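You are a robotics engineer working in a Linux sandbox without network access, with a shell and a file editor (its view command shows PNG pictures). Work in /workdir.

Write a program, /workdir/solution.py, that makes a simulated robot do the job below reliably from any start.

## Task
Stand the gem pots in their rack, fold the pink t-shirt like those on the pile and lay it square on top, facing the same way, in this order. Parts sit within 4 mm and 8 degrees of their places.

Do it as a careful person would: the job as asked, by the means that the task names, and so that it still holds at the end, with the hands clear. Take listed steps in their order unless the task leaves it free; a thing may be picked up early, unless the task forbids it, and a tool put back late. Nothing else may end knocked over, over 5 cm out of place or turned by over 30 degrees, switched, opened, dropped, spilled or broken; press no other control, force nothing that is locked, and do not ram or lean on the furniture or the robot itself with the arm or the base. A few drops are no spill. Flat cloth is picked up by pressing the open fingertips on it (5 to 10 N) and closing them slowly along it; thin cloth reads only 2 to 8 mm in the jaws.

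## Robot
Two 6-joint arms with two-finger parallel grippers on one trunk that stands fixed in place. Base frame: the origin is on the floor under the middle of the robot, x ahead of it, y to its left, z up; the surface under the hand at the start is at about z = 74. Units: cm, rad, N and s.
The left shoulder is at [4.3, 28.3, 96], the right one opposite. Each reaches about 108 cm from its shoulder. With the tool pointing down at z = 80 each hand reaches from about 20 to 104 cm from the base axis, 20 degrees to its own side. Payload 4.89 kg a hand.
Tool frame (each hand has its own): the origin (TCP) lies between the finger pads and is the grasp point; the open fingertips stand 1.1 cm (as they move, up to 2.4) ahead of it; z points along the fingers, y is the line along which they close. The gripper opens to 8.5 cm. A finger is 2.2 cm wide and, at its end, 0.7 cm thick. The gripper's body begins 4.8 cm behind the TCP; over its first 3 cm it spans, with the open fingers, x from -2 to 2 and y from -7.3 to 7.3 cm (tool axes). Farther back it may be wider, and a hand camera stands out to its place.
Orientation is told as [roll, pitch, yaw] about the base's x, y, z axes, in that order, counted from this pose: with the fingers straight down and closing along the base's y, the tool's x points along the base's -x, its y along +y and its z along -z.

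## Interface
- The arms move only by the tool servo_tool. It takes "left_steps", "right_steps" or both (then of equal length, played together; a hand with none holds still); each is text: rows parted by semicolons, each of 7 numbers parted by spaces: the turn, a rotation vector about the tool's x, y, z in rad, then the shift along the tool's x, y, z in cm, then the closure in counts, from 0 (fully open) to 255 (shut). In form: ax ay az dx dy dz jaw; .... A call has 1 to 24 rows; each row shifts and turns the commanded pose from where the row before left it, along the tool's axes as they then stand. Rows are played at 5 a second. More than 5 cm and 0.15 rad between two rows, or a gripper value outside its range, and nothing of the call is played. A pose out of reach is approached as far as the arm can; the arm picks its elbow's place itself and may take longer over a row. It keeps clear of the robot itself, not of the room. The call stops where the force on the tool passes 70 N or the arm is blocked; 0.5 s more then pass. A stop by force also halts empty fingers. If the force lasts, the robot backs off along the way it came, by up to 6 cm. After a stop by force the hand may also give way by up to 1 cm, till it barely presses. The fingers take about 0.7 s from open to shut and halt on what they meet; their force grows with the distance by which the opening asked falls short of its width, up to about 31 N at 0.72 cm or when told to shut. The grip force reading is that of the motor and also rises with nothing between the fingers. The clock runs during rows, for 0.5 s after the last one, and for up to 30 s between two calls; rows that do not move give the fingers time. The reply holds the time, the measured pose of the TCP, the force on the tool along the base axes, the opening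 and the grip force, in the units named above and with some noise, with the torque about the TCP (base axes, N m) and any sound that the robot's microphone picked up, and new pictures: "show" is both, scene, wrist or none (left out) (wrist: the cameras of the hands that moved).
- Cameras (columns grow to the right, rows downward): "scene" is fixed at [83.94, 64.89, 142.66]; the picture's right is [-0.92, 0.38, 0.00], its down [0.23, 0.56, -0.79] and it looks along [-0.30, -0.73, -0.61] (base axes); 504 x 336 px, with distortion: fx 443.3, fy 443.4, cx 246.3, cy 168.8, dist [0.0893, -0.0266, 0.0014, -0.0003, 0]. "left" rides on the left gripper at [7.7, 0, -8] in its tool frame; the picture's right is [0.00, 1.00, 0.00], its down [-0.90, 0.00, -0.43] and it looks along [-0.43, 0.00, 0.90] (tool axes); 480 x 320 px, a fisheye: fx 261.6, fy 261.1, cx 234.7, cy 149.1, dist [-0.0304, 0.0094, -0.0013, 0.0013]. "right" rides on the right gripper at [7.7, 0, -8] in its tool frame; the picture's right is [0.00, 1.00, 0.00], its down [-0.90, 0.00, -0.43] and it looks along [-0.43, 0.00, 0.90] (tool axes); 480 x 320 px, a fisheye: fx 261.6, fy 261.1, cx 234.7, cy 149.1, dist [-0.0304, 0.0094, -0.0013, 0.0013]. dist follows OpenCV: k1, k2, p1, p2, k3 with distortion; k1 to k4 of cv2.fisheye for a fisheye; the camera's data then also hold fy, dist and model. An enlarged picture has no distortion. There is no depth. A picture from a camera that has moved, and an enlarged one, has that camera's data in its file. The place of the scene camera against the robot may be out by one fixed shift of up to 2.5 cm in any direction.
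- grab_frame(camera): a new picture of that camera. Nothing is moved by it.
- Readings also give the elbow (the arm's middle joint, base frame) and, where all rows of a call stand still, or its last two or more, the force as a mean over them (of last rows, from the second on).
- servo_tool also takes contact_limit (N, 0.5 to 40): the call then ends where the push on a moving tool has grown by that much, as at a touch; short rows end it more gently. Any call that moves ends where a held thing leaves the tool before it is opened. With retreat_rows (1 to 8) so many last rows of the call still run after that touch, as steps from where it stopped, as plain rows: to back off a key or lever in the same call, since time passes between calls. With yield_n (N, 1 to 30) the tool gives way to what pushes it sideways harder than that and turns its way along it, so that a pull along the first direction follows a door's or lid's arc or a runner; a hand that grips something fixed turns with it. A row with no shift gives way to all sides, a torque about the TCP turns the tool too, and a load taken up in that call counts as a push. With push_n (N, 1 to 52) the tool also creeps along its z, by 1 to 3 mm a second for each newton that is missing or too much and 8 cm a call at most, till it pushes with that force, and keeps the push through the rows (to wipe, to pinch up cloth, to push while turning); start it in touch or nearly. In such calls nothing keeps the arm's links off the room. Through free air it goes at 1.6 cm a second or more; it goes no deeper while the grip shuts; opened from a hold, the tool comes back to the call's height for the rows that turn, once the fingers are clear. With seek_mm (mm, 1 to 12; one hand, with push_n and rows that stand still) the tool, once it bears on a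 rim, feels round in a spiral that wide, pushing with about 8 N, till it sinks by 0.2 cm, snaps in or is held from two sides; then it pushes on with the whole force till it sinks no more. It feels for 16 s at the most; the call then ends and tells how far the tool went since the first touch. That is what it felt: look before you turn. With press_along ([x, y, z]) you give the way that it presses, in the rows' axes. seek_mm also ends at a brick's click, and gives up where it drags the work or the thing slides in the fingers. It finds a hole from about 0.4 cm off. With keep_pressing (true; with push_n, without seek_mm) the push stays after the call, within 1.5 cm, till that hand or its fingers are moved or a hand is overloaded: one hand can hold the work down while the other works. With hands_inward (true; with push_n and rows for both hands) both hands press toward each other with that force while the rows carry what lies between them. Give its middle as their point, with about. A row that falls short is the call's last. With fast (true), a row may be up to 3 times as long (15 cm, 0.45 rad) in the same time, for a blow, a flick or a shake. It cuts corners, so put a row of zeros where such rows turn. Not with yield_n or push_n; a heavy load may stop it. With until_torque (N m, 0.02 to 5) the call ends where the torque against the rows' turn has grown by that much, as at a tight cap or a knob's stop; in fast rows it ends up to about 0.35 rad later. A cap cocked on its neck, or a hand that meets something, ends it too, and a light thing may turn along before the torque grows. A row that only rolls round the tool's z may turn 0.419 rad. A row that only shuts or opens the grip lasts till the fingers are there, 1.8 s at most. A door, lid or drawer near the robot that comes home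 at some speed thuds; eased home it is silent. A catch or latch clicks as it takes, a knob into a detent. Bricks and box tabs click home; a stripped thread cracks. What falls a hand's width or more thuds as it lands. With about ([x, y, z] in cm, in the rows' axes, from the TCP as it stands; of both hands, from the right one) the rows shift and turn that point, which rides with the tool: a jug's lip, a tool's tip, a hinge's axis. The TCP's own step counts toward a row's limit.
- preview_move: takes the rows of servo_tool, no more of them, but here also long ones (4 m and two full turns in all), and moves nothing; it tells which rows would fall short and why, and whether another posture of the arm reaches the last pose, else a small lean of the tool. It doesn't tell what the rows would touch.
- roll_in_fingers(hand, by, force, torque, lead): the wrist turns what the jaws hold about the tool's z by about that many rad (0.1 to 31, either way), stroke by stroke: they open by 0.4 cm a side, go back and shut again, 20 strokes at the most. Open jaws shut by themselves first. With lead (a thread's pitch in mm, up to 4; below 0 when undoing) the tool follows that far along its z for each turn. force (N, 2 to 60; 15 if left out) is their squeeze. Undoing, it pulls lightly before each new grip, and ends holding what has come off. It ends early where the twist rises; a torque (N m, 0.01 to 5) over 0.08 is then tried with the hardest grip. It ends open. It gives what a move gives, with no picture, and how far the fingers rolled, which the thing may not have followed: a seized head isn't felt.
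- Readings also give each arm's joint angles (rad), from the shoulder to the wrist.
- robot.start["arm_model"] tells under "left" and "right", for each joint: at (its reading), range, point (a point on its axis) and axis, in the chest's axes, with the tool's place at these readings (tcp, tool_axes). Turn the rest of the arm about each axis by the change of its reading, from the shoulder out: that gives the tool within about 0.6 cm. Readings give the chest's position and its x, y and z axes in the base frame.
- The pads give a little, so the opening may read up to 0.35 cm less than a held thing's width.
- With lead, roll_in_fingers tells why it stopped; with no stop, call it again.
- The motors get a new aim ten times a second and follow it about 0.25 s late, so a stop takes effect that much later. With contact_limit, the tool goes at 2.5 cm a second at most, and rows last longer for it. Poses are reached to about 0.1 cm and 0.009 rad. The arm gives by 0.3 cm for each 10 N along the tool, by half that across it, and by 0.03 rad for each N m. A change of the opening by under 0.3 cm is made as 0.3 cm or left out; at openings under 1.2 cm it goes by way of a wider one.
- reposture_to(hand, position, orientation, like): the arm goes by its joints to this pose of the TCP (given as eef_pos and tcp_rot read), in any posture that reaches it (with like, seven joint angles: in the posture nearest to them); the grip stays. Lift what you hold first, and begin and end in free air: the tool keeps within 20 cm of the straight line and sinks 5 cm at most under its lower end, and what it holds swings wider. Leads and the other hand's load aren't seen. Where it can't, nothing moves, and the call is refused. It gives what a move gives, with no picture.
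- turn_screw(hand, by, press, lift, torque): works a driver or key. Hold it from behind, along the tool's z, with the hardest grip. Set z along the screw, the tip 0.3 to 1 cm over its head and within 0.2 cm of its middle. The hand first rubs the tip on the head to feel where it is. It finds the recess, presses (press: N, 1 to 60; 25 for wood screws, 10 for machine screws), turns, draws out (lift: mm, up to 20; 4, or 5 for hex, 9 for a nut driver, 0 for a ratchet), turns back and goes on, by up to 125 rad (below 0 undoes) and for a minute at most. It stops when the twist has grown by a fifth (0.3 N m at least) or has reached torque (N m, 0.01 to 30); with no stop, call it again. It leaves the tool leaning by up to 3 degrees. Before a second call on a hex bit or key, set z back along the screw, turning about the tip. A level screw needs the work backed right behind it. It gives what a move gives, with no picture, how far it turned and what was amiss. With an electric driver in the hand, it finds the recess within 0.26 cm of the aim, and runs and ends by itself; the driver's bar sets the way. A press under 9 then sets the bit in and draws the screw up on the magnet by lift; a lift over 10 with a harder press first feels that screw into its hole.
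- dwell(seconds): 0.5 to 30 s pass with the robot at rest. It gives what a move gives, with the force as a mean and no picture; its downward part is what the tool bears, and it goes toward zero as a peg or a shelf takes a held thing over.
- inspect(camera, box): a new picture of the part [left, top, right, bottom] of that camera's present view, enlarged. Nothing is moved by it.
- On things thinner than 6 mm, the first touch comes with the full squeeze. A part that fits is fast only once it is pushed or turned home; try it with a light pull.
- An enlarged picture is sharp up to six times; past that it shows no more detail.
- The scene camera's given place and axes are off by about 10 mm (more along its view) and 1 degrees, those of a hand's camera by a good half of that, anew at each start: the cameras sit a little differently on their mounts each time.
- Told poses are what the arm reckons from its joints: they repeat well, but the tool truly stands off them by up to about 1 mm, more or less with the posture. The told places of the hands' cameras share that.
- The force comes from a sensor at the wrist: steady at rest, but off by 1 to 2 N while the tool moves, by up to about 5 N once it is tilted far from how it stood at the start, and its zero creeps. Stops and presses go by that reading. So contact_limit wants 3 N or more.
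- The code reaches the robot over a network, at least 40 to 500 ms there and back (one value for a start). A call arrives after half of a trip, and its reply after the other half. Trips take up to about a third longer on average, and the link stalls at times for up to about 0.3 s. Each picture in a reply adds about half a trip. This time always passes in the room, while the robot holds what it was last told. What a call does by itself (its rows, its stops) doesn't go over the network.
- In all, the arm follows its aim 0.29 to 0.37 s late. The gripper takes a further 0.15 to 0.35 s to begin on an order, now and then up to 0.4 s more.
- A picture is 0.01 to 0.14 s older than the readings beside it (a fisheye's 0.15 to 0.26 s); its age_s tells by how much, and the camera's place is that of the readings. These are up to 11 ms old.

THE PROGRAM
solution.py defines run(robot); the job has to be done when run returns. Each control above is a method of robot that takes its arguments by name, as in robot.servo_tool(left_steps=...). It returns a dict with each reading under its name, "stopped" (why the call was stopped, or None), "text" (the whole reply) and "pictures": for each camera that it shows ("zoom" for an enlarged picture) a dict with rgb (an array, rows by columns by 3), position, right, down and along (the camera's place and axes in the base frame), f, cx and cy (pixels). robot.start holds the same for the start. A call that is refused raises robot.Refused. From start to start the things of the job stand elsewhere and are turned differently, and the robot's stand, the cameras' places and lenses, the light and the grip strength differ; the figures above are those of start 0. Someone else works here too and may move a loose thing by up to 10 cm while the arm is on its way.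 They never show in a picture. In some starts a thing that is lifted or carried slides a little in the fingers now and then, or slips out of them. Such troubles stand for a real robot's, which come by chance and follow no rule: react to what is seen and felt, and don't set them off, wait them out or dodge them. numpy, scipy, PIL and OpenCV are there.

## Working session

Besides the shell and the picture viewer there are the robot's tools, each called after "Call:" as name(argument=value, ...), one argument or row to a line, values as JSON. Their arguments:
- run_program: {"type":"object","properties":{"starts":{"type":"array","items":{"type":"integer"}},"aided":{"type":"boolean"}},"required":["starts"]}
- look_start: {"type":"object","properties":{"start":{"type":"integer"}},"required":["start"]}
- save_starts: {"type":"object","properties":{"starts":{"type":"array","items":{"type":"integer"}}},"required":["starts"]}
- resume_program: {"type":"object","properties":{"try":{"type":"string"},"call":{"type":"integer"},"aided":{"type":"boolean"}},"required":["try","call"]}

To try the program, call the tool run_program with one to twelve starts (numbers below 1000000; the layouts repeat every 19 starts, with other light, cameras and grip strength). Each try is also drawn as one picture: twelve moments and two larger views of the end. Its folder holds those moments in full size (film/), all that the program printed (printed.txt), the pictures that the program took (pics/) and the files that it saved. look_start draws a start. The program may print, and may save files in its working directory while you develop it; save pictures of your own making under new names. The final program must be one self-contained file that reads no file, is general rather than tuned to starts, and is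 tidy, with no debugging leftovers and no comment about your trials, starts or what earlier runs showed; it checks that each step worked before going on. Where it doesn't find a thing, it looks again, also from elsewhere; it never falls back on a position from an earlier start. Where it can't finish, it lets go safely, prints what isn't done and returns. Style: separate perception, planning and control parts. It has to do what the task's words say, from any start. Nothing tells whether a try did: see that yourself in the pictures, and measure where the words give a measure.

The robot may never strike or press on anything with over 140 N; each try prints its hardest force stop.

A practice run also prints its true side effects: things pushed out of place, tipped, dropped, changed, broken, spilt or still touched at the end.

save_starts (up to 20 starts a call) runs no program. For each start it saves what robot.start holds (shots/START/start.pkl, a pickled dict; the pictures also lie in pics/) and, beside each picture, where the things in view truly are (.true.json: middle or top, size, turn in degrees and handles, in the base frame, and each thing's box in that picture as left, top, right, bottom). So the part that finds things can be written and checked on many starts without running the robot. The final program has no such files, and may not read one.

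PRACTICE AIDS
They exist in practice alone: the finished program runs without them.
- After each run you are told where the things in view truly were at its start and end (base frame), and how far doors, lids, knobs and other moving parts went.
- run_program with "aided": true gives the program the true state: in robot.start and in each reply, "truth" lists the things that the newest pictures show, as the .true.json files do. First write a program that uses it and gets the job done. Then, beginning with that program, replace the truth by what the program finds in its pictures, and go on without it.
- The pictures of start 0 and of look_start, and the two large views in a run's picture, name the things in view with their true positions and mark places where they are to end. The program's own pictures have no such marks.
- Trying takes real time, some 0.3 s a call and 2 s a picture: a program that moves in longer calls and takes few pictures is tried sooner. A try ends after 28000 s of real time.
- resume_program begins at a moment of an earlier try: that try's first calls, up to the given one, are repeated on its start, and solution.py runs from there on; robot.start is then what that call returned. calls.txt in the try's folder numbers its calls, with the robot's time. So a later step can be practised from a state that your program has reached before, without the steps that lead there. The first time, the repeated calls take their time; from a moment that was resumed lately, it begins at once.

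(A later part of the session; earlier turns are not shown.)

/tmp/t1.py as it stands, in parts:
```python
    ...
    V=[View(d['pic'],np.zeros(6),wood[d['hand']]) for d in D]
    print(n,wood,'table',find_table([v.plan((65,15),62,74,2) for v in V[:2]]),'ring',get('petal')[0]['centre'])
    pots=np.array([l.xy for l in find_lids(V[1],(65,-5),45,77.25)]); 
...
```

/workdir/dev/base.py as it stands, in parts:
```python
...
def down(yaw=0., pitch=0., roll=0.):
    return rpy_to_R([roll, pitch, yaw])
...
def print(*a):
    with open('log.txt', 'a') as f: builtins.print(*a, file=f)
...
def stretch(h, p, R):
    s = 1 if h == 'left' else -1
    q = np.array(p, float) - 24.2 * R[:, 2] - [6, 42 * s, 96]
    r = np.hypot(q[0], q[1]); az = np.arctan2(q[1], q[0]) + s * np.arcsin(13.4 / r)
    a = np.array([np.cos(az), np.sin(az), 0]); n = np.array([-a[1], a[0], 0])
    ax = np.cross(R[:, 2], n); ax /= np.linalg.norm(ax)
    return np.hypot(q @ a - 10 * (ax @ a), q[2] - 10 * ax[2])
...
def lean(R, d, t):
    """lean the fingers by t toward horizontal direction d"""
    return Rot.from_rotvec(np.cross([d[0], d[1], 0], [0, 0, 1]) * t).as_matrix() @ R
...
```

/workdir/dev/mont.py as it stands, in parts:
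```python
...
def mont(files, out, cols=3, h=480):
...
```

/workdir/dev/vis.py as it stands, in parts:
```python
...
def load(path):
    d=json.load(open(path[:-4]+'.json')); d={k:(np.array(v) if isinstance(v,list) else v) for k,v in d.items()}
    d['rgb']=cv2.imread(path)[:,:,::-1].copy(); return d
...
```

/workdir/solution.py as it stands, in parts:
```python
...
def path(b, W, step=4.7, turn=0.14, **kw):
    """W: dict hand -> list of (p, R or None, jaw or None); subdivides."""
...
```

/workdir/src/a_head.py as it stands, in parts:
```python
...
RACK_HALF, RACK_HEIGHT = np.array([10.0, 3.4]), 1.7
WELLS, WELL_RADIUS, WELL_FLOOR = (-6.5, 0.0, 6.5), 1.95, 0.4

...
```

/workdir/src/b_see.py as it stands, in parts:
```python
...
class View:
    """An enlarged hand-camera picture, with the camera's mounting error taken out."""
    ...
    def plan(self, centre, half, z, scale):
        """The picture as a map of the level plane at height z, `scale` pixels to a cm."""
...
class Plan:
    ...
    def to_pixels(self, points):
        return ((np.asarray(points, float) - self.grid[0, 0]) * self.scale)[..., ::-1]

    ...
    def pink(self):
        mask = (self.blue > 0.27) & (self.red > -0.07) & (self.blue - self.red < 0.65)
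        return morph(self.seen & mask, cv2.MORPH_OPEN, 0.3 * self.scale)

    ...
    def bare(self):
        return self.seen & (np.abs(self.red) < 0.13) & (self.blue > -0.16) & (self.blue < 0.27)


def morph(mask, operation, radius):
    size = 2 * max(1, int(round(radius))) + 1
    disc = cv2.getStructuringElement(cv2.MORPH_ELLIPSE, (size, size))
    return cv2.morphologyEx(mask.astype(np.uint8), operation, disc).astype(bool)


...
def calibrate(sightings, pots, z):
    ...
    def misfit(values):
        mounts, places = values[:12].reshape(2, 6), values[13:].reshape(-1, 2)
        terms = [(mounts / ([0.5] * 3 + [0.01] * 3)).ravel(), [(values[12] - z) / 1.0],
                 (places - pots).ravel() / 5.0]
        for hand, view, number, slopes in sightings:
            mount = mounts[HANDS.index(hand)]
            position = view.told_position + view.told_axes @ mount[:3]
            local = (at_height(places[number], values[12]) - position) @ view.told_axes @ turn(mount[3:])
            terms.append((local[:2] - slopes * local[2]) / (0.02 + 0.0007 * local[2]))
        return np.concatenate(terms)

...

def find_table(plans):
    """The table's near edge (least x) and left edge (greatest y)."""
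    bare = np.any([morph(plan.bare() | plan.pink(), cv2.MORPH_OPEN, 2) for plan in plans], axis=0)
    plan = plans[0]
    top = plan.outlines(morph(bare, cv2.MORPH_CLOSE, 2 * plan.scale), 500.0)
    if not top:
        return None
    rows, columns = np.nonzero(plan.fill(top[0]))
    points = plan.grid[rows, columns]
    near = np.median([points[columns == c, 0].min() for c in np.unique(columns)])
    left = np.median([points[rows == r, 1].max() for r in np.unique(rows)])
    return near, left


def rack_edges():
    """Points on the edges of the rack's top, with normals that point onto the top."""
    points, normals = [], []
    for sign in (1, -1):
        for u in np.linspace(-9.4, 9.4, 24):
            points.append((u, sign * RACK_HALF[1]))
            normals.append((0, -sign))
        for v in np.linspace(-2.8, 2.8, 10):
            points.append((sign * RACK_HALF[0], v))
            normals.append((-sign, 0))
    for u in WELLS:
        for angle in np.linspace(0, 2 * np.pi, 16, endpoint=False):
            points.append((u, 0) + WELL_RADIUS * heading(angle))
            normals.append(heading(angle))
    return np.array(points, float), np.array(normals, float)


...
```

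```bash
cd /workdir; cat /tmp/exp.py; python3 - <<'E'
import json
for c in ['scene','left','right']:
    d=json.load(open(f'shots/0/pics/000_{c}.true.json'))
    print(c, [k for k in d])
    for t in d['things']: print('  ',t)
E
```

```text
def run(robot):
    b = Bot(robot)
    t=time.time(); D=[]
    def keep(tag,h,rep):
        D.append(dict(tag=tag,hand=h,pic=rep['pictures'].get('zoom') or rep['pictures'][h],truth=rep.get('truth'),pos=b.read[h+'_eef_pos'],rot=b.read[h+'_tcp_rot']))
    b.go(left=above((62,28,74),56),right=above((64,-18,74),56))
    keep('survey','left',zoom(b,'left',(62,28,74),45)); keep('survey','right',zoom(b,'right',(64,-15,74),42))
    T=robot.start['truth']
    rack=[t for t in T if t['name']=='pot rack'][0]['centre']; pots=np.array([t['centre'] for t in T if t['name']=='gem pot']); heap=shirt({'truth':T})[0]['centre']; pile=[t for t in T if 'green' in t['name']][0]['centre']
    c=np.median(pots,0)
    b.go(left=above(heap,45),right=above(pile,40))
    keep('heap','left',zoom(b,'left',heap,19)); keep('pile','right',zoom(b,'right',pile,17))
    for h,o,park in (('left','right',([50,-42,110],down(0))),('right','left',([50,42,110],down(0)))):
        for k,(yaw,hh,pit) in enumerate(((0,48,0.25),(1.3,30,0.1),(-1.3,30,0.4))):
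            if k==0 and h=='right': b.go(**{o:park})
            b.go(**{h:above(c,hh,yaw,pit),o:park})
            keep('cal',h,zoom(b,h,c,16))
    p,R=above(rack,28,0.3,0.0); p=p-[5,0,0]; b.go(right=(p,R)); keep('rack','right',zoom(b,'right',rack,12))
    pickle.dump(D,open('data.pkl','wb'))
    print(t,time.time()-t)
scene ['time_s', 'things']
   {'name': 'pot rack', 'centre': [83.2, -12.9, 74.8], 'size': [20.0, 6.8, 1.7], 'yaw': 13.0, 'tilt': 0, 'foot_top_z': [74.0, 75.7], 'box': [56, 202, 160, 265]}
   {'name': 'gem pot', 'centre': [35.7, -8.8, 75.9], 'size': [4.0, 4.0, 3.8], 'yaw': -45.0, 'tilt': 0, 'foot_top_z': [74.0, 77.8], 'box': [304, 172, 322, 194]}
   {'name': 'gem pot', 'centre': [53.6, -7.8, 75.9], 'size': [4.0, 4.0, 3.8], 'yaw': -96.0, 'tilt': 0, 'foot_top_z': [74.0, 77.8], 'box': [237, 194, 255, 216]}
   {'name': 'gem pot', 'centre': [65.0, -8.9, 75.9], 'size': [4.0, 4.0, 3.8], 'yaw': 172.0, 'tilt': 0, 'foot_top_z': [74.0, 77.8], 'box': [187, 204, 206, 228]}
   {'name': 'pink t-shirt', 'centre': [51.3, 19.5, 76.6], 'corners': [[40.8, 24.6, 74.5], [43.4, 13.2, 76.3], [59.8, 9.0, 74.7], [56.2, 29.8, 74.8]], 'top_z': 81.3, 'own_corners': [[52.9, 18.6, 74.1], [50.4, 24.8, 74.1], [48.8, 28.7, 74.5], [56.7, 11.3, 74.1]], 'lies_open': 0.24, 'neck': [52.9, 30.9, 74.1], 'box': [250, 245, 381, 340]}
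   {'name': 'folded green t-shirt', 'centre': [45.5, -32.7, 77.1], 'size': [18.9, 22.9, 2.1], 'yaw': -86.0, 'tilt': 0, 'foot_top_z': [76.1, 78.2], 'box': [194, 120, 280, 166]}
   {'name': 'folded white t-shirt', 'centre': [46.7, -32.1, 75.0], 'size': [18.9, 22.9, 2.1], 'yaw': -89.0, 'tilt': 0, 'foot_top_z': [73.8, 76.2], 'box': [193, 142, 284, 174]}
   {'name': 'wide petal ring', 'centre': [55.8, -51.7, 75.1], 'size': [10.9, 10.3, 2.3], 'yaw': -90.0, 'tilt': 0, 'foot_top_z': [74.0, 76.3], 'box': [164, 109, 200, 128]}
   {'name': 'wide petal ring', 'centre': [40.8, -51.7, 75.1], 'size': [10.9, 10.3, 2.3], 'yaw': -80.0, 'tilt': 0, 'foot_top_z': [74.0, 76.3], 'box': [212, 100, 227, 118]}
left ['time_s', 'things']
   {'name': 'pot rack', 'centre': [83.2, -12.9, 74.8], 'size': [20.0, 6.8, 1.7], 'yaw': 13.0, 'tilt': 0, 'foot_top_z': [74.0, 75.7], 'box': [50, 141, 113, 226]}
   {'name': 'gem pot', 'centre': [35.7, -8.8, 75.9], 'size': [4.0, 4.0, 3.8], 'yaw': -45.0, 'tilt': 0, 'foot_top_z': [74.0, 77.8], 'box': [42, -66, 87, -24]}
   {'name': 'gem pot', 'centre': [53.6, -7.8, 75.9], 'size': [4.0, 4.0, 3.8], 'yaw': -96.0, 'tilt': 0, 'foot_top_z': [74.0, 77.8], 'box': [53, 31, 86, 60]}
   {'name': 'gem pot', 'centre': [65.0, -8.9, 75.9], 'size': [4.0, 4.0, 3.8], 'yaw': 172.0, 'tilt': 0, 'foot_top_z': [74.0, 77.8], 'box': [60, 93, 87, 121]}
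   {'name': 'pink t-shirt', 'centre': [51.3, 19.5, 76.6], 'corners': [[40.8, 24.6, 74.5], [43.4, 13.2, 76.3], [59.8, 9.0, 74.7], [56.2, 29.8, 74.8]], 'top_z': 81.3, 'own_corners': [[52.9, 18.6, 74.1], [50.4, 24.8, 74.1], [48.8, 28.7, 74.5], [56.7, 11.3, 74.1]], 'lies_open': 0.24, 'neck': [52.9, 30.9, 74.1], 'box': [149, -45, 318, 70]}
   {'name': 'folded green t-shirt', 'centre': [45.5, -32.7, 77.1], 'size': [18.9, 22.9, 2.1], 'yaw': -86.0, 'tilt': 0, 'foot_top_z': [76.1, 78.2], 'box': [-52, -47, 47, 96]}
   {'name': 'folded white t-shirt', 'centre': [46.7, -32.1, 75.0], 'size': [18.9, 22.9, 2.1], 'yaw': -89.0, 'tilt': 0, 'foot_top_z': [73.8, 76.2], 'box': [-23, -41, 51, 87]}
   {'name': 'wide petal ring', 'centre': [55.8, -51.7, 75.1], 'size': [10.9, 10.3, 2.3], 'yaw': -90.0, 'tilt': 0, 'foot_top_z': [74.0, 76.3], 'box': [-54, 62, -26, 111]}
   {'name': 'wide petal ring', 'centre': [40.8, -51.7, 75.1], 'size': [10.9, 10.3, 2.3], 'yaw': -80.0, 'tilt': 0, 'foot_top_z': [74.0, 76.3], 'box': [-44, 32, -37, 51]}
right ['time_s', 'things']
   {'name': 'pot rack', 'centre': [83.2, -12.9, 74.8], 'size': [20.0, 6.8, 1.7], 'yaw': 13.0, 'tilt': 0, 'foot_top_z': [74.0, 75.7], 'box': [275, 153, 326, 254]}
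   {'name': 'gem pot', 'centre': [35.7, -8.8, 75.9], 'size': [4.0, 4.0, 3.8], 'yaw': -45.0, 'tilt': 0, 'foot_top_z': [74.0, 77.8], 'box': [324, -108, 381, -62]}
   {'name': 'gem pot', 'centre': [53.6, -7.8, 75.9], 'size': [4.0, 4.0, 3.8], 'yaw': -96.0, 'tilt': 0, 'foot_top_z': [74.0, 77.8], 'box': [342, 12, 384, 48]}
   {'name': 'gem pot', 'centre': [65.0, -8.9, 75.9], 'size': [4.0, 4.0, 3.8], 'yaw': 172.0, 'tilt': 0, 'foot_top_z': [74.0, 77.8], 'box': [331, 92, 366, 126]}
   {'name': 'pink t-shirt', 'centre': [51.3, 19.5, 76.6], 'corners': [[40.8, 24.6, 74.5], [43.4, 13.2, 76.3], [59.8, 9.0, 74.7], [56.2, 29.8, 74.8]], 'top_z': 81.3, 'own_corners': [[52.9, 18.6, 74.1], [50.4, 24.8, 74.1], [48.8, 28.7, 74.5], [56.7, 11.3, 74.1]], 'lies_open': 0.24, 'neck': [52.9, 30.9, 74.1], 'box': [403, -44, 522, 105]}
   {'name': 'folded green t-shirt', 'centre': [45.5, -32.7, 77.1], 'size': [18.9, 22.9, 2.1], 'yaw': -86.0, 'tilt': 0, 'foot_top_z': [76.1, 78.2], 'box': [65, -112, 251, 62]}
   {'name': 'folded white t-shirt', 'centre': [46.7, -32.1, 75.0], 'size': [18.9, 22.9, 2.1], 'yaw': -89.0, 'tilt': 0, 'foot_top_z': [73.8, 76.2], 'box': [145, -99, 253, 52]}
   {'name': 'wide petal ring', 'centre': [55.8, -51.7, 75.1], 'size': [10.9, 10.3, 2.3], 'yaw': -90.0, 'tilt': 0, 'foot_top_z': [74.0, 76.3], 'box': [28, 15, 91, 95]}
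   {'name': 'wide petal ring', 'centre': [40.8, -51.7, 75.1], 'size': [10.9, 10.3, 2.3], 'yaw': -80.0, 'tilt': 0, 'foot_top_z': [74.0, 76.3], 'box': [15, -80, 99, 10]}
```

View /workdir/start0/pics/000_scene.png

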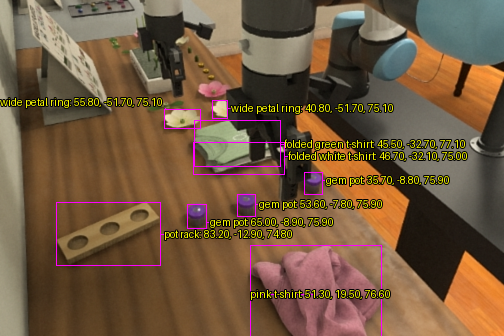

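```bash
cd /workdir; cat > dev/layouts.py <<'E'
import json,numpy as np
def things(n):
    T={}
    for c in ['scene','left','right']:
        for t in json.load(open(f'/workdir/shots/{n}/pics/000_{c}.true.json'))['things']: T[(t['name'],tuple(t['centre']))]=t
    return list(T.values())
if __name__=='__main__':
  for n in range(19):
    T=things(n); get=lambda s:[t for t in T if s in t['name']]
    r=get('rack')[0]; g=get('green')[0]; p=get('pink')[0]
    print(n,'rack',r['centre'][:2],r['yaw'],'pile',g['centre'][:2],g['yaw']+90,'heap',p['centre'][:2],'pots',[t['centre'][:2] for t in get('gem pot')],'ring',[t['centre'][:2] for t in get('petal')][:1], sorted(set(t['name'] for t in T)-{'pot rack','gem pot','pink t-shirt','folded green t-shirt','folded white t-shirt','wide petal ring'}))
E
python3 dev/layouts.py; ls runs/012_start0 runs/012_start0/pics | head -40
```

```text
0 rack [83.2, -12.9] 13.0 pile [45.5, -32.7] 4.0 heap [51.3, 19.5] pots [[35.7, -8.8], [53.6, -7.8], [65.0, -8.9]] ring [[55.8, -51.7]] []
1 rack [71.0, -20.5] 82.0 pile [46.2, -27.1] 0.0 heap [48.5, 21.6] pots [[64.9, 0.6], [35.1, 0.8], [43.8, -3.4]] ring [[55.8, -46.7]] ['leaf pair']
2 rack [84.9, -14.4] 65.0 pile [51.6, -20.3] 7.0 heap [64.8, 27.7] pots [[50.1, 0.0], [64.5, 8.8], [58.1, 0.8]] ring [[45.8, -41.7]] []
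3 rack [91.7, -30.8] 70.0 pile [57.7, -35.9] 1.0 heap [64.0, 16.8] pots [[60.7, -20.4], [72.7, -7.9], [81.7, -15.2]] ring [[65.8, -56.7]] ['leaf pair']
4 rack [80.0, -18.5] 45.0 pile [42.0, -22.4] 3.0 heap [55.1, 27.7] pots [[49.5, -4.3], [57.3, -3.9], [34.1, 1.9]] ring [[50.8, -41.7]] ['leaf pair']
5 rack [86.4, -13.0] -61.0 pile [54.5, -26.7] -4.0 heap [69.0, 13.6] pots [[45.2, 3.2], [58.0, -4.5], [67.2, -4.5]] ring [] []
6 rack [77.4, -12.3] 31.0 pile [41.5, -24.6] -10.0 heap [46.6, 22.2] pots [[33.8, -5.9], [60.2, 4.9], [45.3, -3.7]] ring [[50.8, -46.7]] []
7 rack [88.4, -16.6] -37.0 pile [51.8, -36.1] 0.0 heap [65.8, 11.0] pots [[41.2, -12.2], [46.7, -4.7], [65.3, -20.2]] ring [[60.8, -56.6]] []
8 rack [84.1, -14.9] 3.0 pile [57.2, -23.2] 7.0 heap [68.7, 30.6] pots [[53.9, 16.4], [66.2, 10.8], [51.4, 0.1]] ring [[65.8, -41.7]] []
9 rack [80.8, -5.1] 94.0 pile [50.5, -15.8] 1.0 heap [65.0, 30.4] pots [[48.5, 15.7], [68.7, 1.7], [55.6, 3.7]] ring [[60.8, -36.7]] []
10 rack [78.3, -27.4] -59.0 pile [47.4, -32.7] 7.0 heap [62.5, 17.8] pots [[35.9, -16.0], [44.6, -9.6], [43.4, 0.6]] ring [[55.8, -51.7]] ['leaf pair']
11 rack [75.7, 9.1] 92.0 pile [50.6, -13.2] 0.0 heap [61.2, 36.1] pots [[44.9, 21.5], [58.0, 6.6], [49.0, 12.5]] ring [[60.8, -36.7]] []
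12 rack [91.8, -13.0] -128.0 pile [59.7, -31.1] -6.0 heap [66.0, 12.1] pots [[48.3, 0.6], [54.9, -7.7], [77.8, -10.2]] ring [[65.8, -51.7]] []
13 rack [68.8, -12.3] 177.0 pile [40.0, -26.8] -1.0 heap [47.0, 19.3] pots [[59.2, 4.0], [44.8, -9.7], [66.0, -27.4]] ring [[50.8, -46.7]] []
14 rack [81.9, -6.4] -73.0 pile [57.7, -32.1] 7.0 heap [58.8, 15.3] pots [[46.1, -2.2], [57.8, -13.8], [96.5, -23.2]] ring [[50.8, -51.7]] []
15 rack [68.4, -31.2] -5.0 pile [41.3, -26.1] -9.0 heap [43.2, 18.2] pots [[69.6, -5.7], [55.1, 3.6], [59.5, -6.3]] ring [[50.8, -46.6]] ['leaf pair']
16 rack [76.1, -20.9] 107.0 pile [45.0, -42.5] -4.0 heap [54.8, 8.1] pots [[49.7, -19.1], [39.1, -15.2], [60.3, -26.4]] ring [[55.8, -61.7]] []
17 rack [85.4, -7.0] -151.0 pile [55.0, -26.7] -3.0 heap [66.8, 25.9] pots [[60.0, -11.1], [51.7, -4.9], [68.6, -5.1]] ring [[50.8, -46.7]] []
18 rack [87.7, -21.3] -77.0 pile [56.0, -26.9] -4.0 heap [65.1, 20.6] pots [[49.4, -11.2], [70.5, -1.8], [58.6, 5.9]] ring [[60.8, -46.7]] []
runs/012_start0:
calls.txt
film
film.png
log.txt
pics
printed.txt
solution.py

runs/012_start0/pics:
085_zoom.json
085_zoom.png
091_scene.json
091_scene.png
092_scene.json
092_scene.png
093_scene.json
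093_scene.png
096_zoom.json
096_zoom.png
097_scene.json
097_scene.png
```

```bash
cd /workdir; for r in 004 005 006 007 008 009 010 011 012; do echo $r $(ls runs/${r}_start0/pics/*.png | xargs -n1 basename | tr '\n' ' '); done; python3 - <<'E'
import sys; sys.path.insert(0,'dev')
from layouts import *
print([[t['foot_top_z'] for t in things(n) if 'rack' in t['name']][0] for n in range(19)])
E
cat dev/mont.py; cat runs/009_start0/solution.py | sed -n '/^def run/,$p'; cat runs/012_start0/solution.py | sed -n '/^def run/,$p'; cat runs/012_start0/log.txt
```

```text
004 000_left.png 000_right.png 000_scene.png 002_zoom.png 008_scene.png 009_scene.png 010_right.png 010_scene.png 011_zoom.png
005 010_scene.png 012_scene.png 014_zoom.png
006 017_zoom.png 018_zoom.png 023_scene.png 027_scene.png
007 029_scene.png 034_zoom.png 035_zoom.png
008 038_zoom.png 044_left.png 044_right.png 045_scene.png
009 050_scene.png 054_zoom.png
010 056_zoom.png 061_scene.png 066_zoom.png
011 068_zoom.png 076_zoom.png 083_zoom.png
012 085_zoom.png 091_scene.png 092_scene.png 093_scene.png 096_zoom.png 097_scene.png
[[74.0, 75.7], [74.0, 75.7], [74.0, 75.7], [74.0, 75.7], [74.0, 75.7], [74.0, 75.7], [74.0, 75.7], [74.0, 75.7], [74.0, 75.7], [74.0, 75.7], [74.0, 75.7], [74.0, 75.7], [74.0, 75.7], [74.0, 75.7], [74.0, 75.7], [74.0, 75.7], [74.0, 75.7], [74.0, 75.7], [74.0, 75.7]]
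import sys, cv2, numpy as np, glob, os
def mont(files, out, cols=3, h=480):
    ims=[]
    for f in files:
        im=cv2.imread(f) if isinstance(f,str) else f
        im=cv2.resize(im,(int(im.shape[1]*h/im.shape[0]),h),interpolation=cv2.INTER_AREA if im.shape[0]>h else cv2.INTER_CUBIC)
        if isinstance(f,str): cv2.putText(im,os.path.basename(f)[:-4],(4,16),0,0.5,(0,255,255),1,cv2.LINE_AA)
        ims.append(im)
    rows=[np.hstack(ims[i:i+cols]) for i in range(0,len(ims),cols)]
    W=max(r.shape[1] for r in rows)
    cv2.imwrite(out,np.vstack([np.pad(r,((0,0),(0,W-r.shape[1]),(0,0))) for r in rows]))
if __name__=='__main__':
    mont(sys.argv[3:], '/workdir/view/m.png', int(sys.argv[1]), int(sys.argv[2]))
def run(robot):
    b = Bot(robot)
    t=time.time()
    P=[(38,119.7),(39,116)]+[(39+k*3.1,116-k*3.1) for k in range(1,13)]+[(80,77.3)]
    path(b,{'left':[([x,23+12.9,z],) for x,z in P],'right':[([x,23-12.9,z],) for x,z in P]},show='scene'); tr(b); b.state()
    path(b,{h:[(None,None,J(3)),(b.p[h]+[0,0,8],)] for h in b.p}); b.state()
    look(b,'left',(62,22),z=114,box=(100,0,380,230),right=([55,-25,110],down(0,0.44))); tr(b)
    print(time.time()-t)
def run(robot):
    b = Bot(robot)
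    t=time.time()
    G={'left':(44.0,30.3,-np.pi/2),'right':(43.6,16.3,np.pi/2)}
    b.go(left=([45,36,95],down(-np.pi/2)), right=([45,10,95],down(np.pi/2)))
    fastpinch(b,G,opening=4.5,z=74.05)
    def both(P,**k): 
        tippath(b,{h:[([x,y+s*7.1,z],down(-s*np.pi/2),255) for x,y,z in P] for h,s in (('left',1),('right',-1))},**k); b.state(); tr(b)
    both([(46,23.3,80),(52,23.3,92),(62,23.3,108),(66,23.3,119)],show='scene')
    both([(60,0,122),(55,-32.3,122),(55,-32.3,121.9),(55,-32.3,121.8)],show='scene',step=3)
    both([(55,-32.3,117),(52,-32.3,113.5),(35,-32.3,98),(38,-32.3,96),(46,-32.3,91),(52,-32.3,85),(54,-32.3,80.5)],show='scene',step=3)
    up=np.array([0,0,1.]); d=np.array([1.,0,0])
    path(b,{h:[(None,None,J(3)),(b.p[h]+d*3,),(b.p[h]+d*3+up*10,)] for h in b.p})
    look(b,'right',(46,-32),z=105,box=(110,10,370,250),left=([55,10,105],)); tr(b); print(shirt(b.last))
    b.pic('scene')
    print(time.time()-t)
down t=163.9 l [44.0, 30.3, 76.6] F[-0.2, -0.3, 4.6] o4.56 g0 | r [43.6, 16.3, 76.6] F[-1.1, 0.0, 5.3] o4.49 g1 |
closed t=168.8 l [44.0, 30.4, 76.8] F[0.5, -0.3, 7.9] o0.41 g31 | r [43.7, 16.4, 76.8] F[0.6, 0.7, 6.7] o0.48 g31 |
 t=172.4 l [66.0, 30.3, 121.4] F[-0.9, -0.3, -0.1] o0.41 g31 | r [65.6, 15.7, 121.2] F[0.1, 1.5, 0.0] o0.44 g31 |
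     own [[70.9, 24.2, 80.7], [68.5, 19.8, 80.5], [67.4, 27.4, 112.4], [70.5, 19.9, 113.5]] neck [65.1, 22.1, 119.2] open 0.08 top 120.7
 t=178.0 l [54.6, -24.7, 123.8] F[0.8, -0.8, 0.1] o0.41 g30 | r [55.1, -39.4, 124.2] F[-0.1, 0.6, 0.3] o0.44 g31 |
     own [[59.5, -33.4, 83.7], [58.0, -36.8, 83.3], [55.8, -28.4, 114.9], [59.4, -35.7, 116.8]] neck [54.0, -33.3, 122.1] open 0.08 top 123.7
 t=183.8 l [54.1, -25.1, 82.7] F[0.0, -1.4, 1.0] o0.41 g30 | r [54.0, -39.4, 82.9] F[0.1, 1.1, 1.9] o0.44 g31 |
     own [[60.0, -28.0, 76.2], [59.9, -38.5, 76.0], [47.7, -28.7, 79.8], [51.3, -34.0, 78.6]] neck [53.0, -33.4, 81.0] open 0.24 top 83.8
     own [[59.7, -28.2, 75.5], [59.8, -38.7, 75.6], [47.6, -28.7, 79.8], [51.3, -34.0, 78.7]] neck [58.4, -33.7, 80.4] open 0.25 top 83.7
[{'name': 'pink t-shirt', 'centre': [49.0, -33.0, 79.6], 'corners': [[40.3, -23.9, 79.9], [41.0, -39.2, 80.7], [59.1, -42.0, 75.8], [58.7, -24.4, 76.9]], 'top_z': 83.7, 'own_corners': [[59.7, -28.2, 75.5], [59.8, -38.7, 75.6], [47.6, -28.7, 79.8], [51.3, -34.0, 78.7]], 'lies_open': 0.25, 'neck': [58.4, -33.7, 80.4]}]
204.50816679000854
```

```bash
cd /workdir; python3 dev/mont.py 4 400 runs/004_start0/pics/002_zoom.png runs/005_start0/pics/014_zoom.png runs/007_start0/pics/034_zoom.png runs/008_start0/pics/038_zoom.png runs/009_start0/pics/054_zoom.png runs/010_start0/pics/066_zoom.png runs/011_start0/pics/083_zoom.png runs/012_start0/pics/096_zoom.png
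```

```text
(no output)
```

View /workdir/view/m.png

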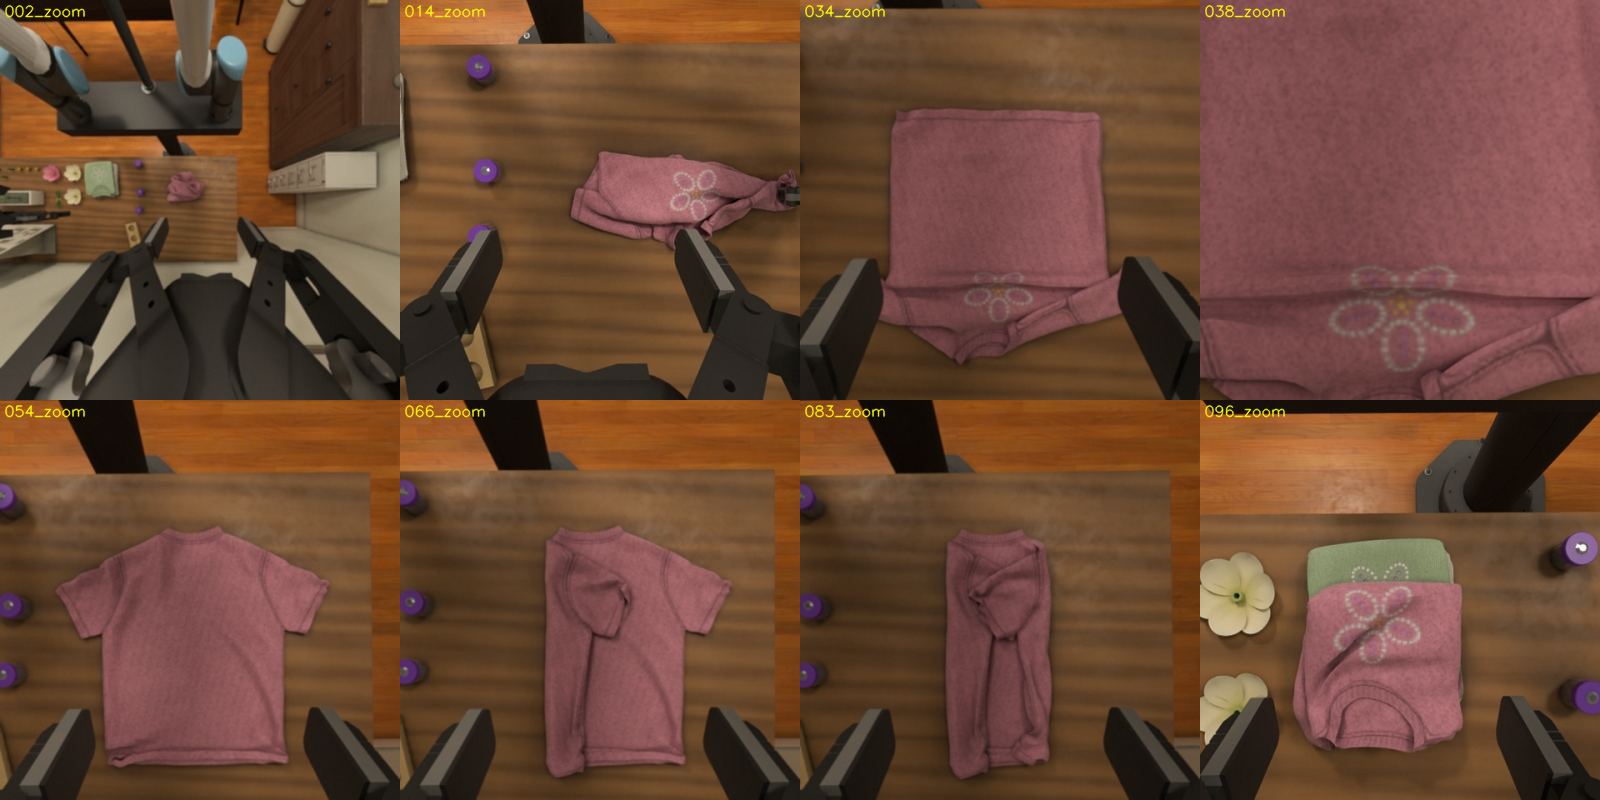

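```bash
cd /workdir; sed -i 's/WELLS, WELL_RADIUS, WELL_FLOOR = (-6.5, 0.0, 6.5), 1.95, 0.4/WELLS, WELL_RADIUS, WELL_FLOOR = (-6.67, 0.0, 6.67), 2.03, 0.4/' src/a_head.py
cat > /tmp/t2.py <<'E'
import pickle,glob,time,json,sys
sys.path.insert(0,'/workdir/dev')
from mont import mont
exec(open('/workdir/src/a_head.py').read()+open('/workdir/src/b_see.py').read())
ims=[]
for r in sorted(glob.glob('/workdir/runs/014_*')):
    D=pickle.load(open(r+'/data.pkl','rb')); m,wood=pickle.load(open(r+'/cal.pkl','rb'))
    v=View(D[0]['pic'],m['left'],wood['left']); p=v.plan((62,20),50,74,3)
    rgb=np.exp(np.dstack([p.blue+p.light+wood['left'][1]+wood['left'][2],p.light+wood['left'][2],p.red+p.light+wood['left'][0]+wood['left'][2]])).clip(0,255).astype(np.uint8)
    ims+= [rgb, np.dstack([p.bare()*255,np.clip(p.red*300+128,0,255),np.clip(p.blue*200+128,0,255)]).astype(np.uint8)]
    c=p.to_pixels((0,35))[0].astype(int)
    print(r,[ (round(p.grid[i,0,0]),np.round(p.tone[i,c],2).tolist()) for i in range(15,110,9)])
mont(ims,'/workdir/view/m.png',4,350)
E
python3 /tmp/t2.py; python3 /tmp/t1.py | grep rack
python3 - <<'E'
import sys; sys.path.insert(0,'/workdir/dev')
from base import *
for z in (74,78,100,120,126):
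    out=[]
    for t in (0,.2,.35,.5,.7,.9):
        R=lean(down(0),[1,0],t); d=60
        while stretch('right',np.array([6+d,-42,z])-2.4*R[:,2],R)<79.5: d+=.25
        out.append(d)
    builtins.print(z,out)
E
```

```text
/workdir/runs/014_start14 [(17, [-0.3499999940395355, 0.4699999988079071, -2.8499999046325684]), (20, [-0.3499999940395355, 0.4699999988079071, -2.8499999046325684]), (23, [0.2800000011920929, -0.5099999904632568, 0.10000000149011612]), (26, [0.23000000417232513, -0.5799999833106995, 0.12999999523162842]), (29, [0.2800000011920929, -0.5299999713897705, -0.12999999523162842]), (32, [0.23000000417232513, -0.5, -0.029999999329447746]), (35, [0.2199999988079071, -0.38999998569488525, -0.12999999523162842]), (38, [0.20000000298023224, -0.3499999940395355, -0.07999999821186066]), (41, [-0.019999999552965164, 0.07000000029802322, 0.2800000011920929]), (44, [-0.029999999329447746, 0.07000000029802322, 0.2199999988079071]), (47, [-0.029999999329447746, 0.05000000074505806, 0.2800000011920929])]
/workdir/runs/014_start16 [(17, [-0.25999999046325684, 0.3499999940395355, -2.880000114440918]), (20, [-0.25999999046325684, 0.3499999940395355, -2.880000114440918]), (23, [-0.25999999046325684, 0.3499999940395355, -2.880000114440918]), (26, [0.23999999463558197, -0.41999998688697815, 0.20999999344348907]), (29, [0.25, -0.3799999952316284, 0.07999999821186066]), (32, [-0.03999999910593033, 0.09000000357627869, 0.4000000059604645]), (35, [-0.05000000074505806, 0.10999999940395355, 0.3499999940395355]), (38, [-0.03999999910593033, 0.09000000357627869, 0.3700000047683716]), (41, [-0.03999999910593033, 0.07999999821186066, 0.2800000011920929]), (44, [-0.07999999821186066, 0.15000000596046448, 0.3799999952316284]), (47, [-0.03999999910593033, 0.10999999940395355, 0.1599999964237213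])]
/workdir/runs/014_start3 [(17, [-0.3799999952316284, 0.4300000071525574, -3.0899999141693115]), (20, [-0.3799999952316284, 0.4300000071525574, -3.0899999141693115]), (23, [-0.3799999952316284, 0.4300000071525574, -3.0899999141693115]), (26, [0.2199999988079071, -0.5199999809265137, 0.10000000149011612]), (29, [0.25999999046325684, -0.4399999976158142, -0.10999999940395355]), (32, [0.23000000417232513, -0.4399999976158142, -0.05000000074505806]), (35, [0.25999999046325684, -0.41999998688697815, -0.17000000178813934]), (38, [0.25999999046325684, -0.49000000953674316, -0.20000000298023224]), (41, [-0.019999999552965164, 0.029999999329447746, 0.2199999988079071]), (44, [-0.009999999776482582, 0.05000000074505806, 0.09000000357627869]), (47, [-0.03999999910593033, 0.05000000074505806, 0.20999999344348907])]
/workdir/runs/014_start6 [(17, [-0.30000001192092896, 0.3499999940395355, -2.9200000762939453]), (20, [-0.30000001192092896, 0.3499999940395355, -2.9200000762939453]), (23, [0.25999999046325684, -0.44999998807907104, 0.009999999776482582]), (26, [-0.019999999552965164, 0.03999999910593033, 0.20000000298023224]), (29, [-0.03999999910593033, 0.07000000029802322, 0.20999999344348907]), (32, [-0.05000000074505806, 0.12999999523162842, 0.28999999165534973]), (35, [-0.07999999821186066, 0.15000000596046448, 0.1899999976158142]), (38, [-0.029999999329447746, 0.10000000149011612, 0.28999999165534973]), (41, [-0.029999999329447746, 0.10000000149011612, 0.27000001072883606]), (44, [0.029999999329447746, 0.41999998688697815, 0.27000001072883606]), (47, [0.029999999329447746, 0.36000001430511475, -0.07999999821186066])]
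  rack survey (array([-0.25,  0.29]), np.float64(-0.8)) 0.11  rack survey (array([-0.14,  0.11]), np.float64(-0.4)) 0.1  rack rack (array([0.02, 0.17]), np.float64(-0.3)) 0.11
  rack survey (array([0.12, 0.18]), np.float64(0.3)) 0.1  rack survey (array([0.03, 0.04]), np.float64(-0.2)) 0.1  rack rack (array([0.07, 0.04]), np.float64(-0.3)) 0.11
  rack survey (array([-0.01,  0.49]), np.float64(0.6)) 0.1  rack survey (array([-0.11,  0.32]), np.float64(0.4)) 0.1  rack rack (array([-0.09,  0.09]), np.float64(0.8)) 0.1
  rack survey (array([-0.13,  0.12]), np.float64(-1.0)) 0.1  rack survey (array([-0.05, -0.13]), np.float64(-0.5)) 0.11  rack rack (array([-0.05, -0.06]), np.float64(-0.4)) 0.1
74 [90.5, 95.75, 99.25, 102.0, 105.0, 106.75]
78 [90.25, 95.5, 99.0, 102.25, 105.25, 107.25]
100 [84.5, 90.75, 95.0, 99.0, 103.5, 106.75]
120 [72.75, 79.75, 85.0, 90.0, 96.0, 100.75]
126 [67.25, 74.75, 80.5, 85.75, 92.5, 97.75]
```

View /workdir/view/m.png

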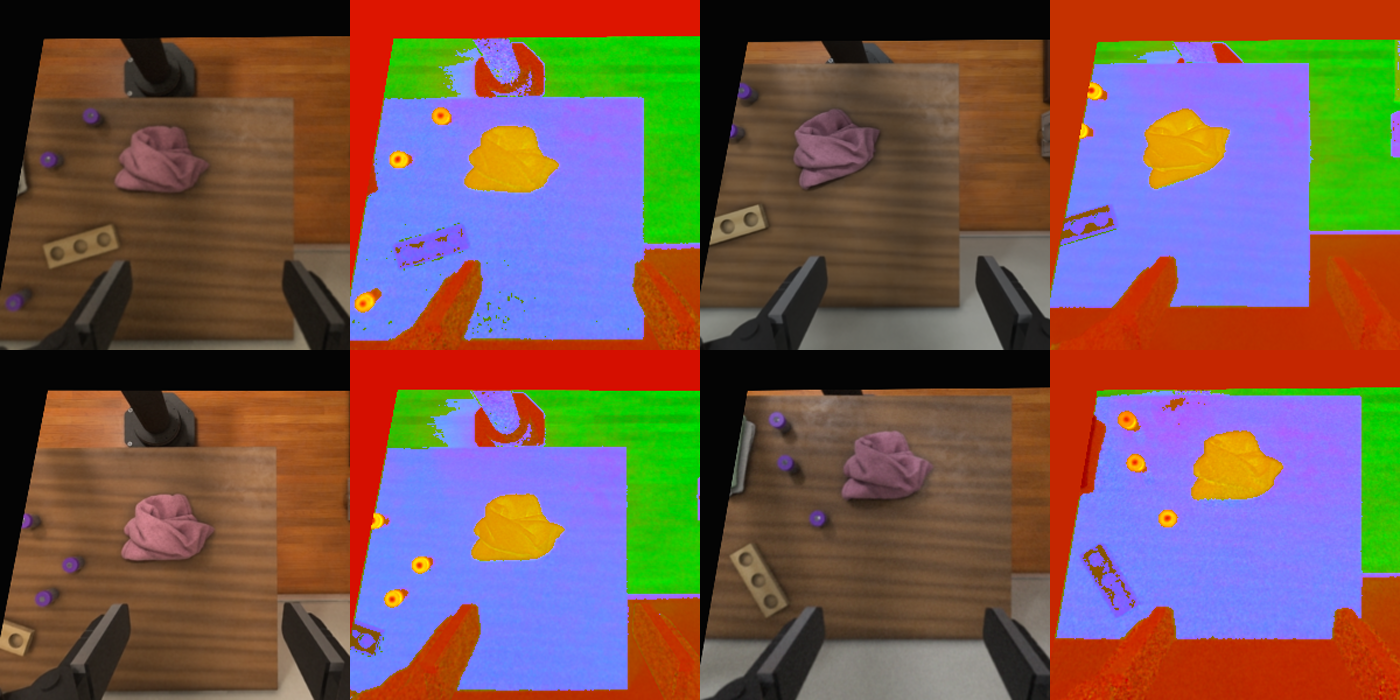

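```bash
cd /workdir; python3 - <<'E'
s=open('src/b_see.py').read()
a=s.index('def find_table'); b=s.index('def rack_edges')
s=s[:a]+'''def find_table(plan):
    """The table's near edge (least x), far edge and left edge (greatest y)."""
    top = morph(plan.bare() | plan.pink(), cv2.MORPH_OPEN, 1)
    beyond = plan.seen & ~top

    def edge(first, second, axis):
        """The line with the most pixels of `first` just before it and `second` just after."""
        first, second = np.moveaxis(first, axis, 0), np.moveaxis(second, axis, 0)
        counts = np.convolve((first[:-3] & second[3:]).sum(axis=1), np.ones(3) / 3, "same")
        found = plan.grid[0, 0, axis] + (counts.argmax() + 1.5) / plan.scale
        return found if counts.max() > 20.0 * plan.scale else None

    return edge(beyond, top, 0), edge(top, beyond, 0), edge(top, beyond, 1)


'''+s[b:]
s=s.replace('''        mask = (self.blue > 0.27) & (self.red > -0.07) & (self.blue - self.red < 0.65)
''','''        mask = (self.blue > 0.18) & (self.blue + 1.2 * self.red > 0.25) & (self.blue - self.red < 0.68)
''')
s=s.replace('[(values[12] - z) / 1.0]','[(values[12] - z) / 0.15]')
open('src/b_see.py','w').write(s)
E
sed -i "s/find_table(\[v.plan((65,15),62,74,2) for v in V\[:2\]\])/find_table(V[0].plan((65,25),55,74,2))/" /tmp/t1.py; python3 /tmp/t1.py | grep -v 'rack\|pile' | cut -c1-330
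```

```text
14 {'left': array([ 0.35, -0.47,  4.23], dtype=float32), 'right': array([ 0.32, -0.44,  4.36], dtype=float32)} table (np.float64(40.25), np.float64(109.25), np.float64(54.25)) ring [50.8, -51.7, 75.1]
 n 17 z 77.24 {'left': array([-0.27, -0.36, -0.06,  0.  ,  0.  , -0.01]), 'right': array([ 0.42, -0.07, -0.47,  0.  , -0.  , -0.  ])} 
  err [-0.34  0.01 -0.04  0.11 -0.07 -0.03] t 0.5926873683929443
16 {'left': array([ 0.26, -0.35,  4.27], dtype=float32), 'right': array([ 0.26, -0.35,  4.38], dtype=float32)} table (np.float64(29.75), np.float64(98.75), np.float64(43.25)) ring [55.8, -61.7, 75.1]
 n 19 z 77.30 {'left': array([ 0.12, -0.05, -0.3 , -0.01,  0.01, -0.  ]), 'right': array([ 0.02,  0.35,  0.93, -0.  ,  0.  ,  0.01])} 
  err [0.13 0.06 0.09 0.1  0.1  0.12] t 0.4537849426269531
3 {'left': array([ 0.38, -0.43,  4.48], dtype=float32), 'right': array([ 0.33, -0.4 ,  4.62], dtype=float32)} table (np.float64(39.25), np.float64(108.75), np.float64(48.75)) ring [65.8, -56.7, 75.1]
 n 14 z 77.23 {'left': array([ 0.19, -0.05, -0.1 , -0.  , -0.  ,  0.  ]), 'right': array([ 0.01, -0.21, -0.34, -0.  ,  0.01, -0.02])} 
  err [-0.05  0.11 -0.11  0.12 -0.02  0.04] t 0.5459272861480713
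6 {'left': array([ 0.3 , -0.35,  4.31], dtype=float32), 'right': array([ 0.32, -0.38,  4.24], dtype=float32)} table (np.float64(24.75), np.float64(94.75), np.float64(58.75)) ring [50.8, -46.7, 75.1]
 n 21 z 77.25 {'left': array([-0.03,  0.06,  0.44,  0.01,  0.  , -0.01]), 'right': array([-0.3 ,  0.17,  0.61, -0.01,  0.  ,  0.01])} 
  err [-0.07 -0.04 -0.04  0.01 -0.04  0.02] t 0.4365248680114746
```

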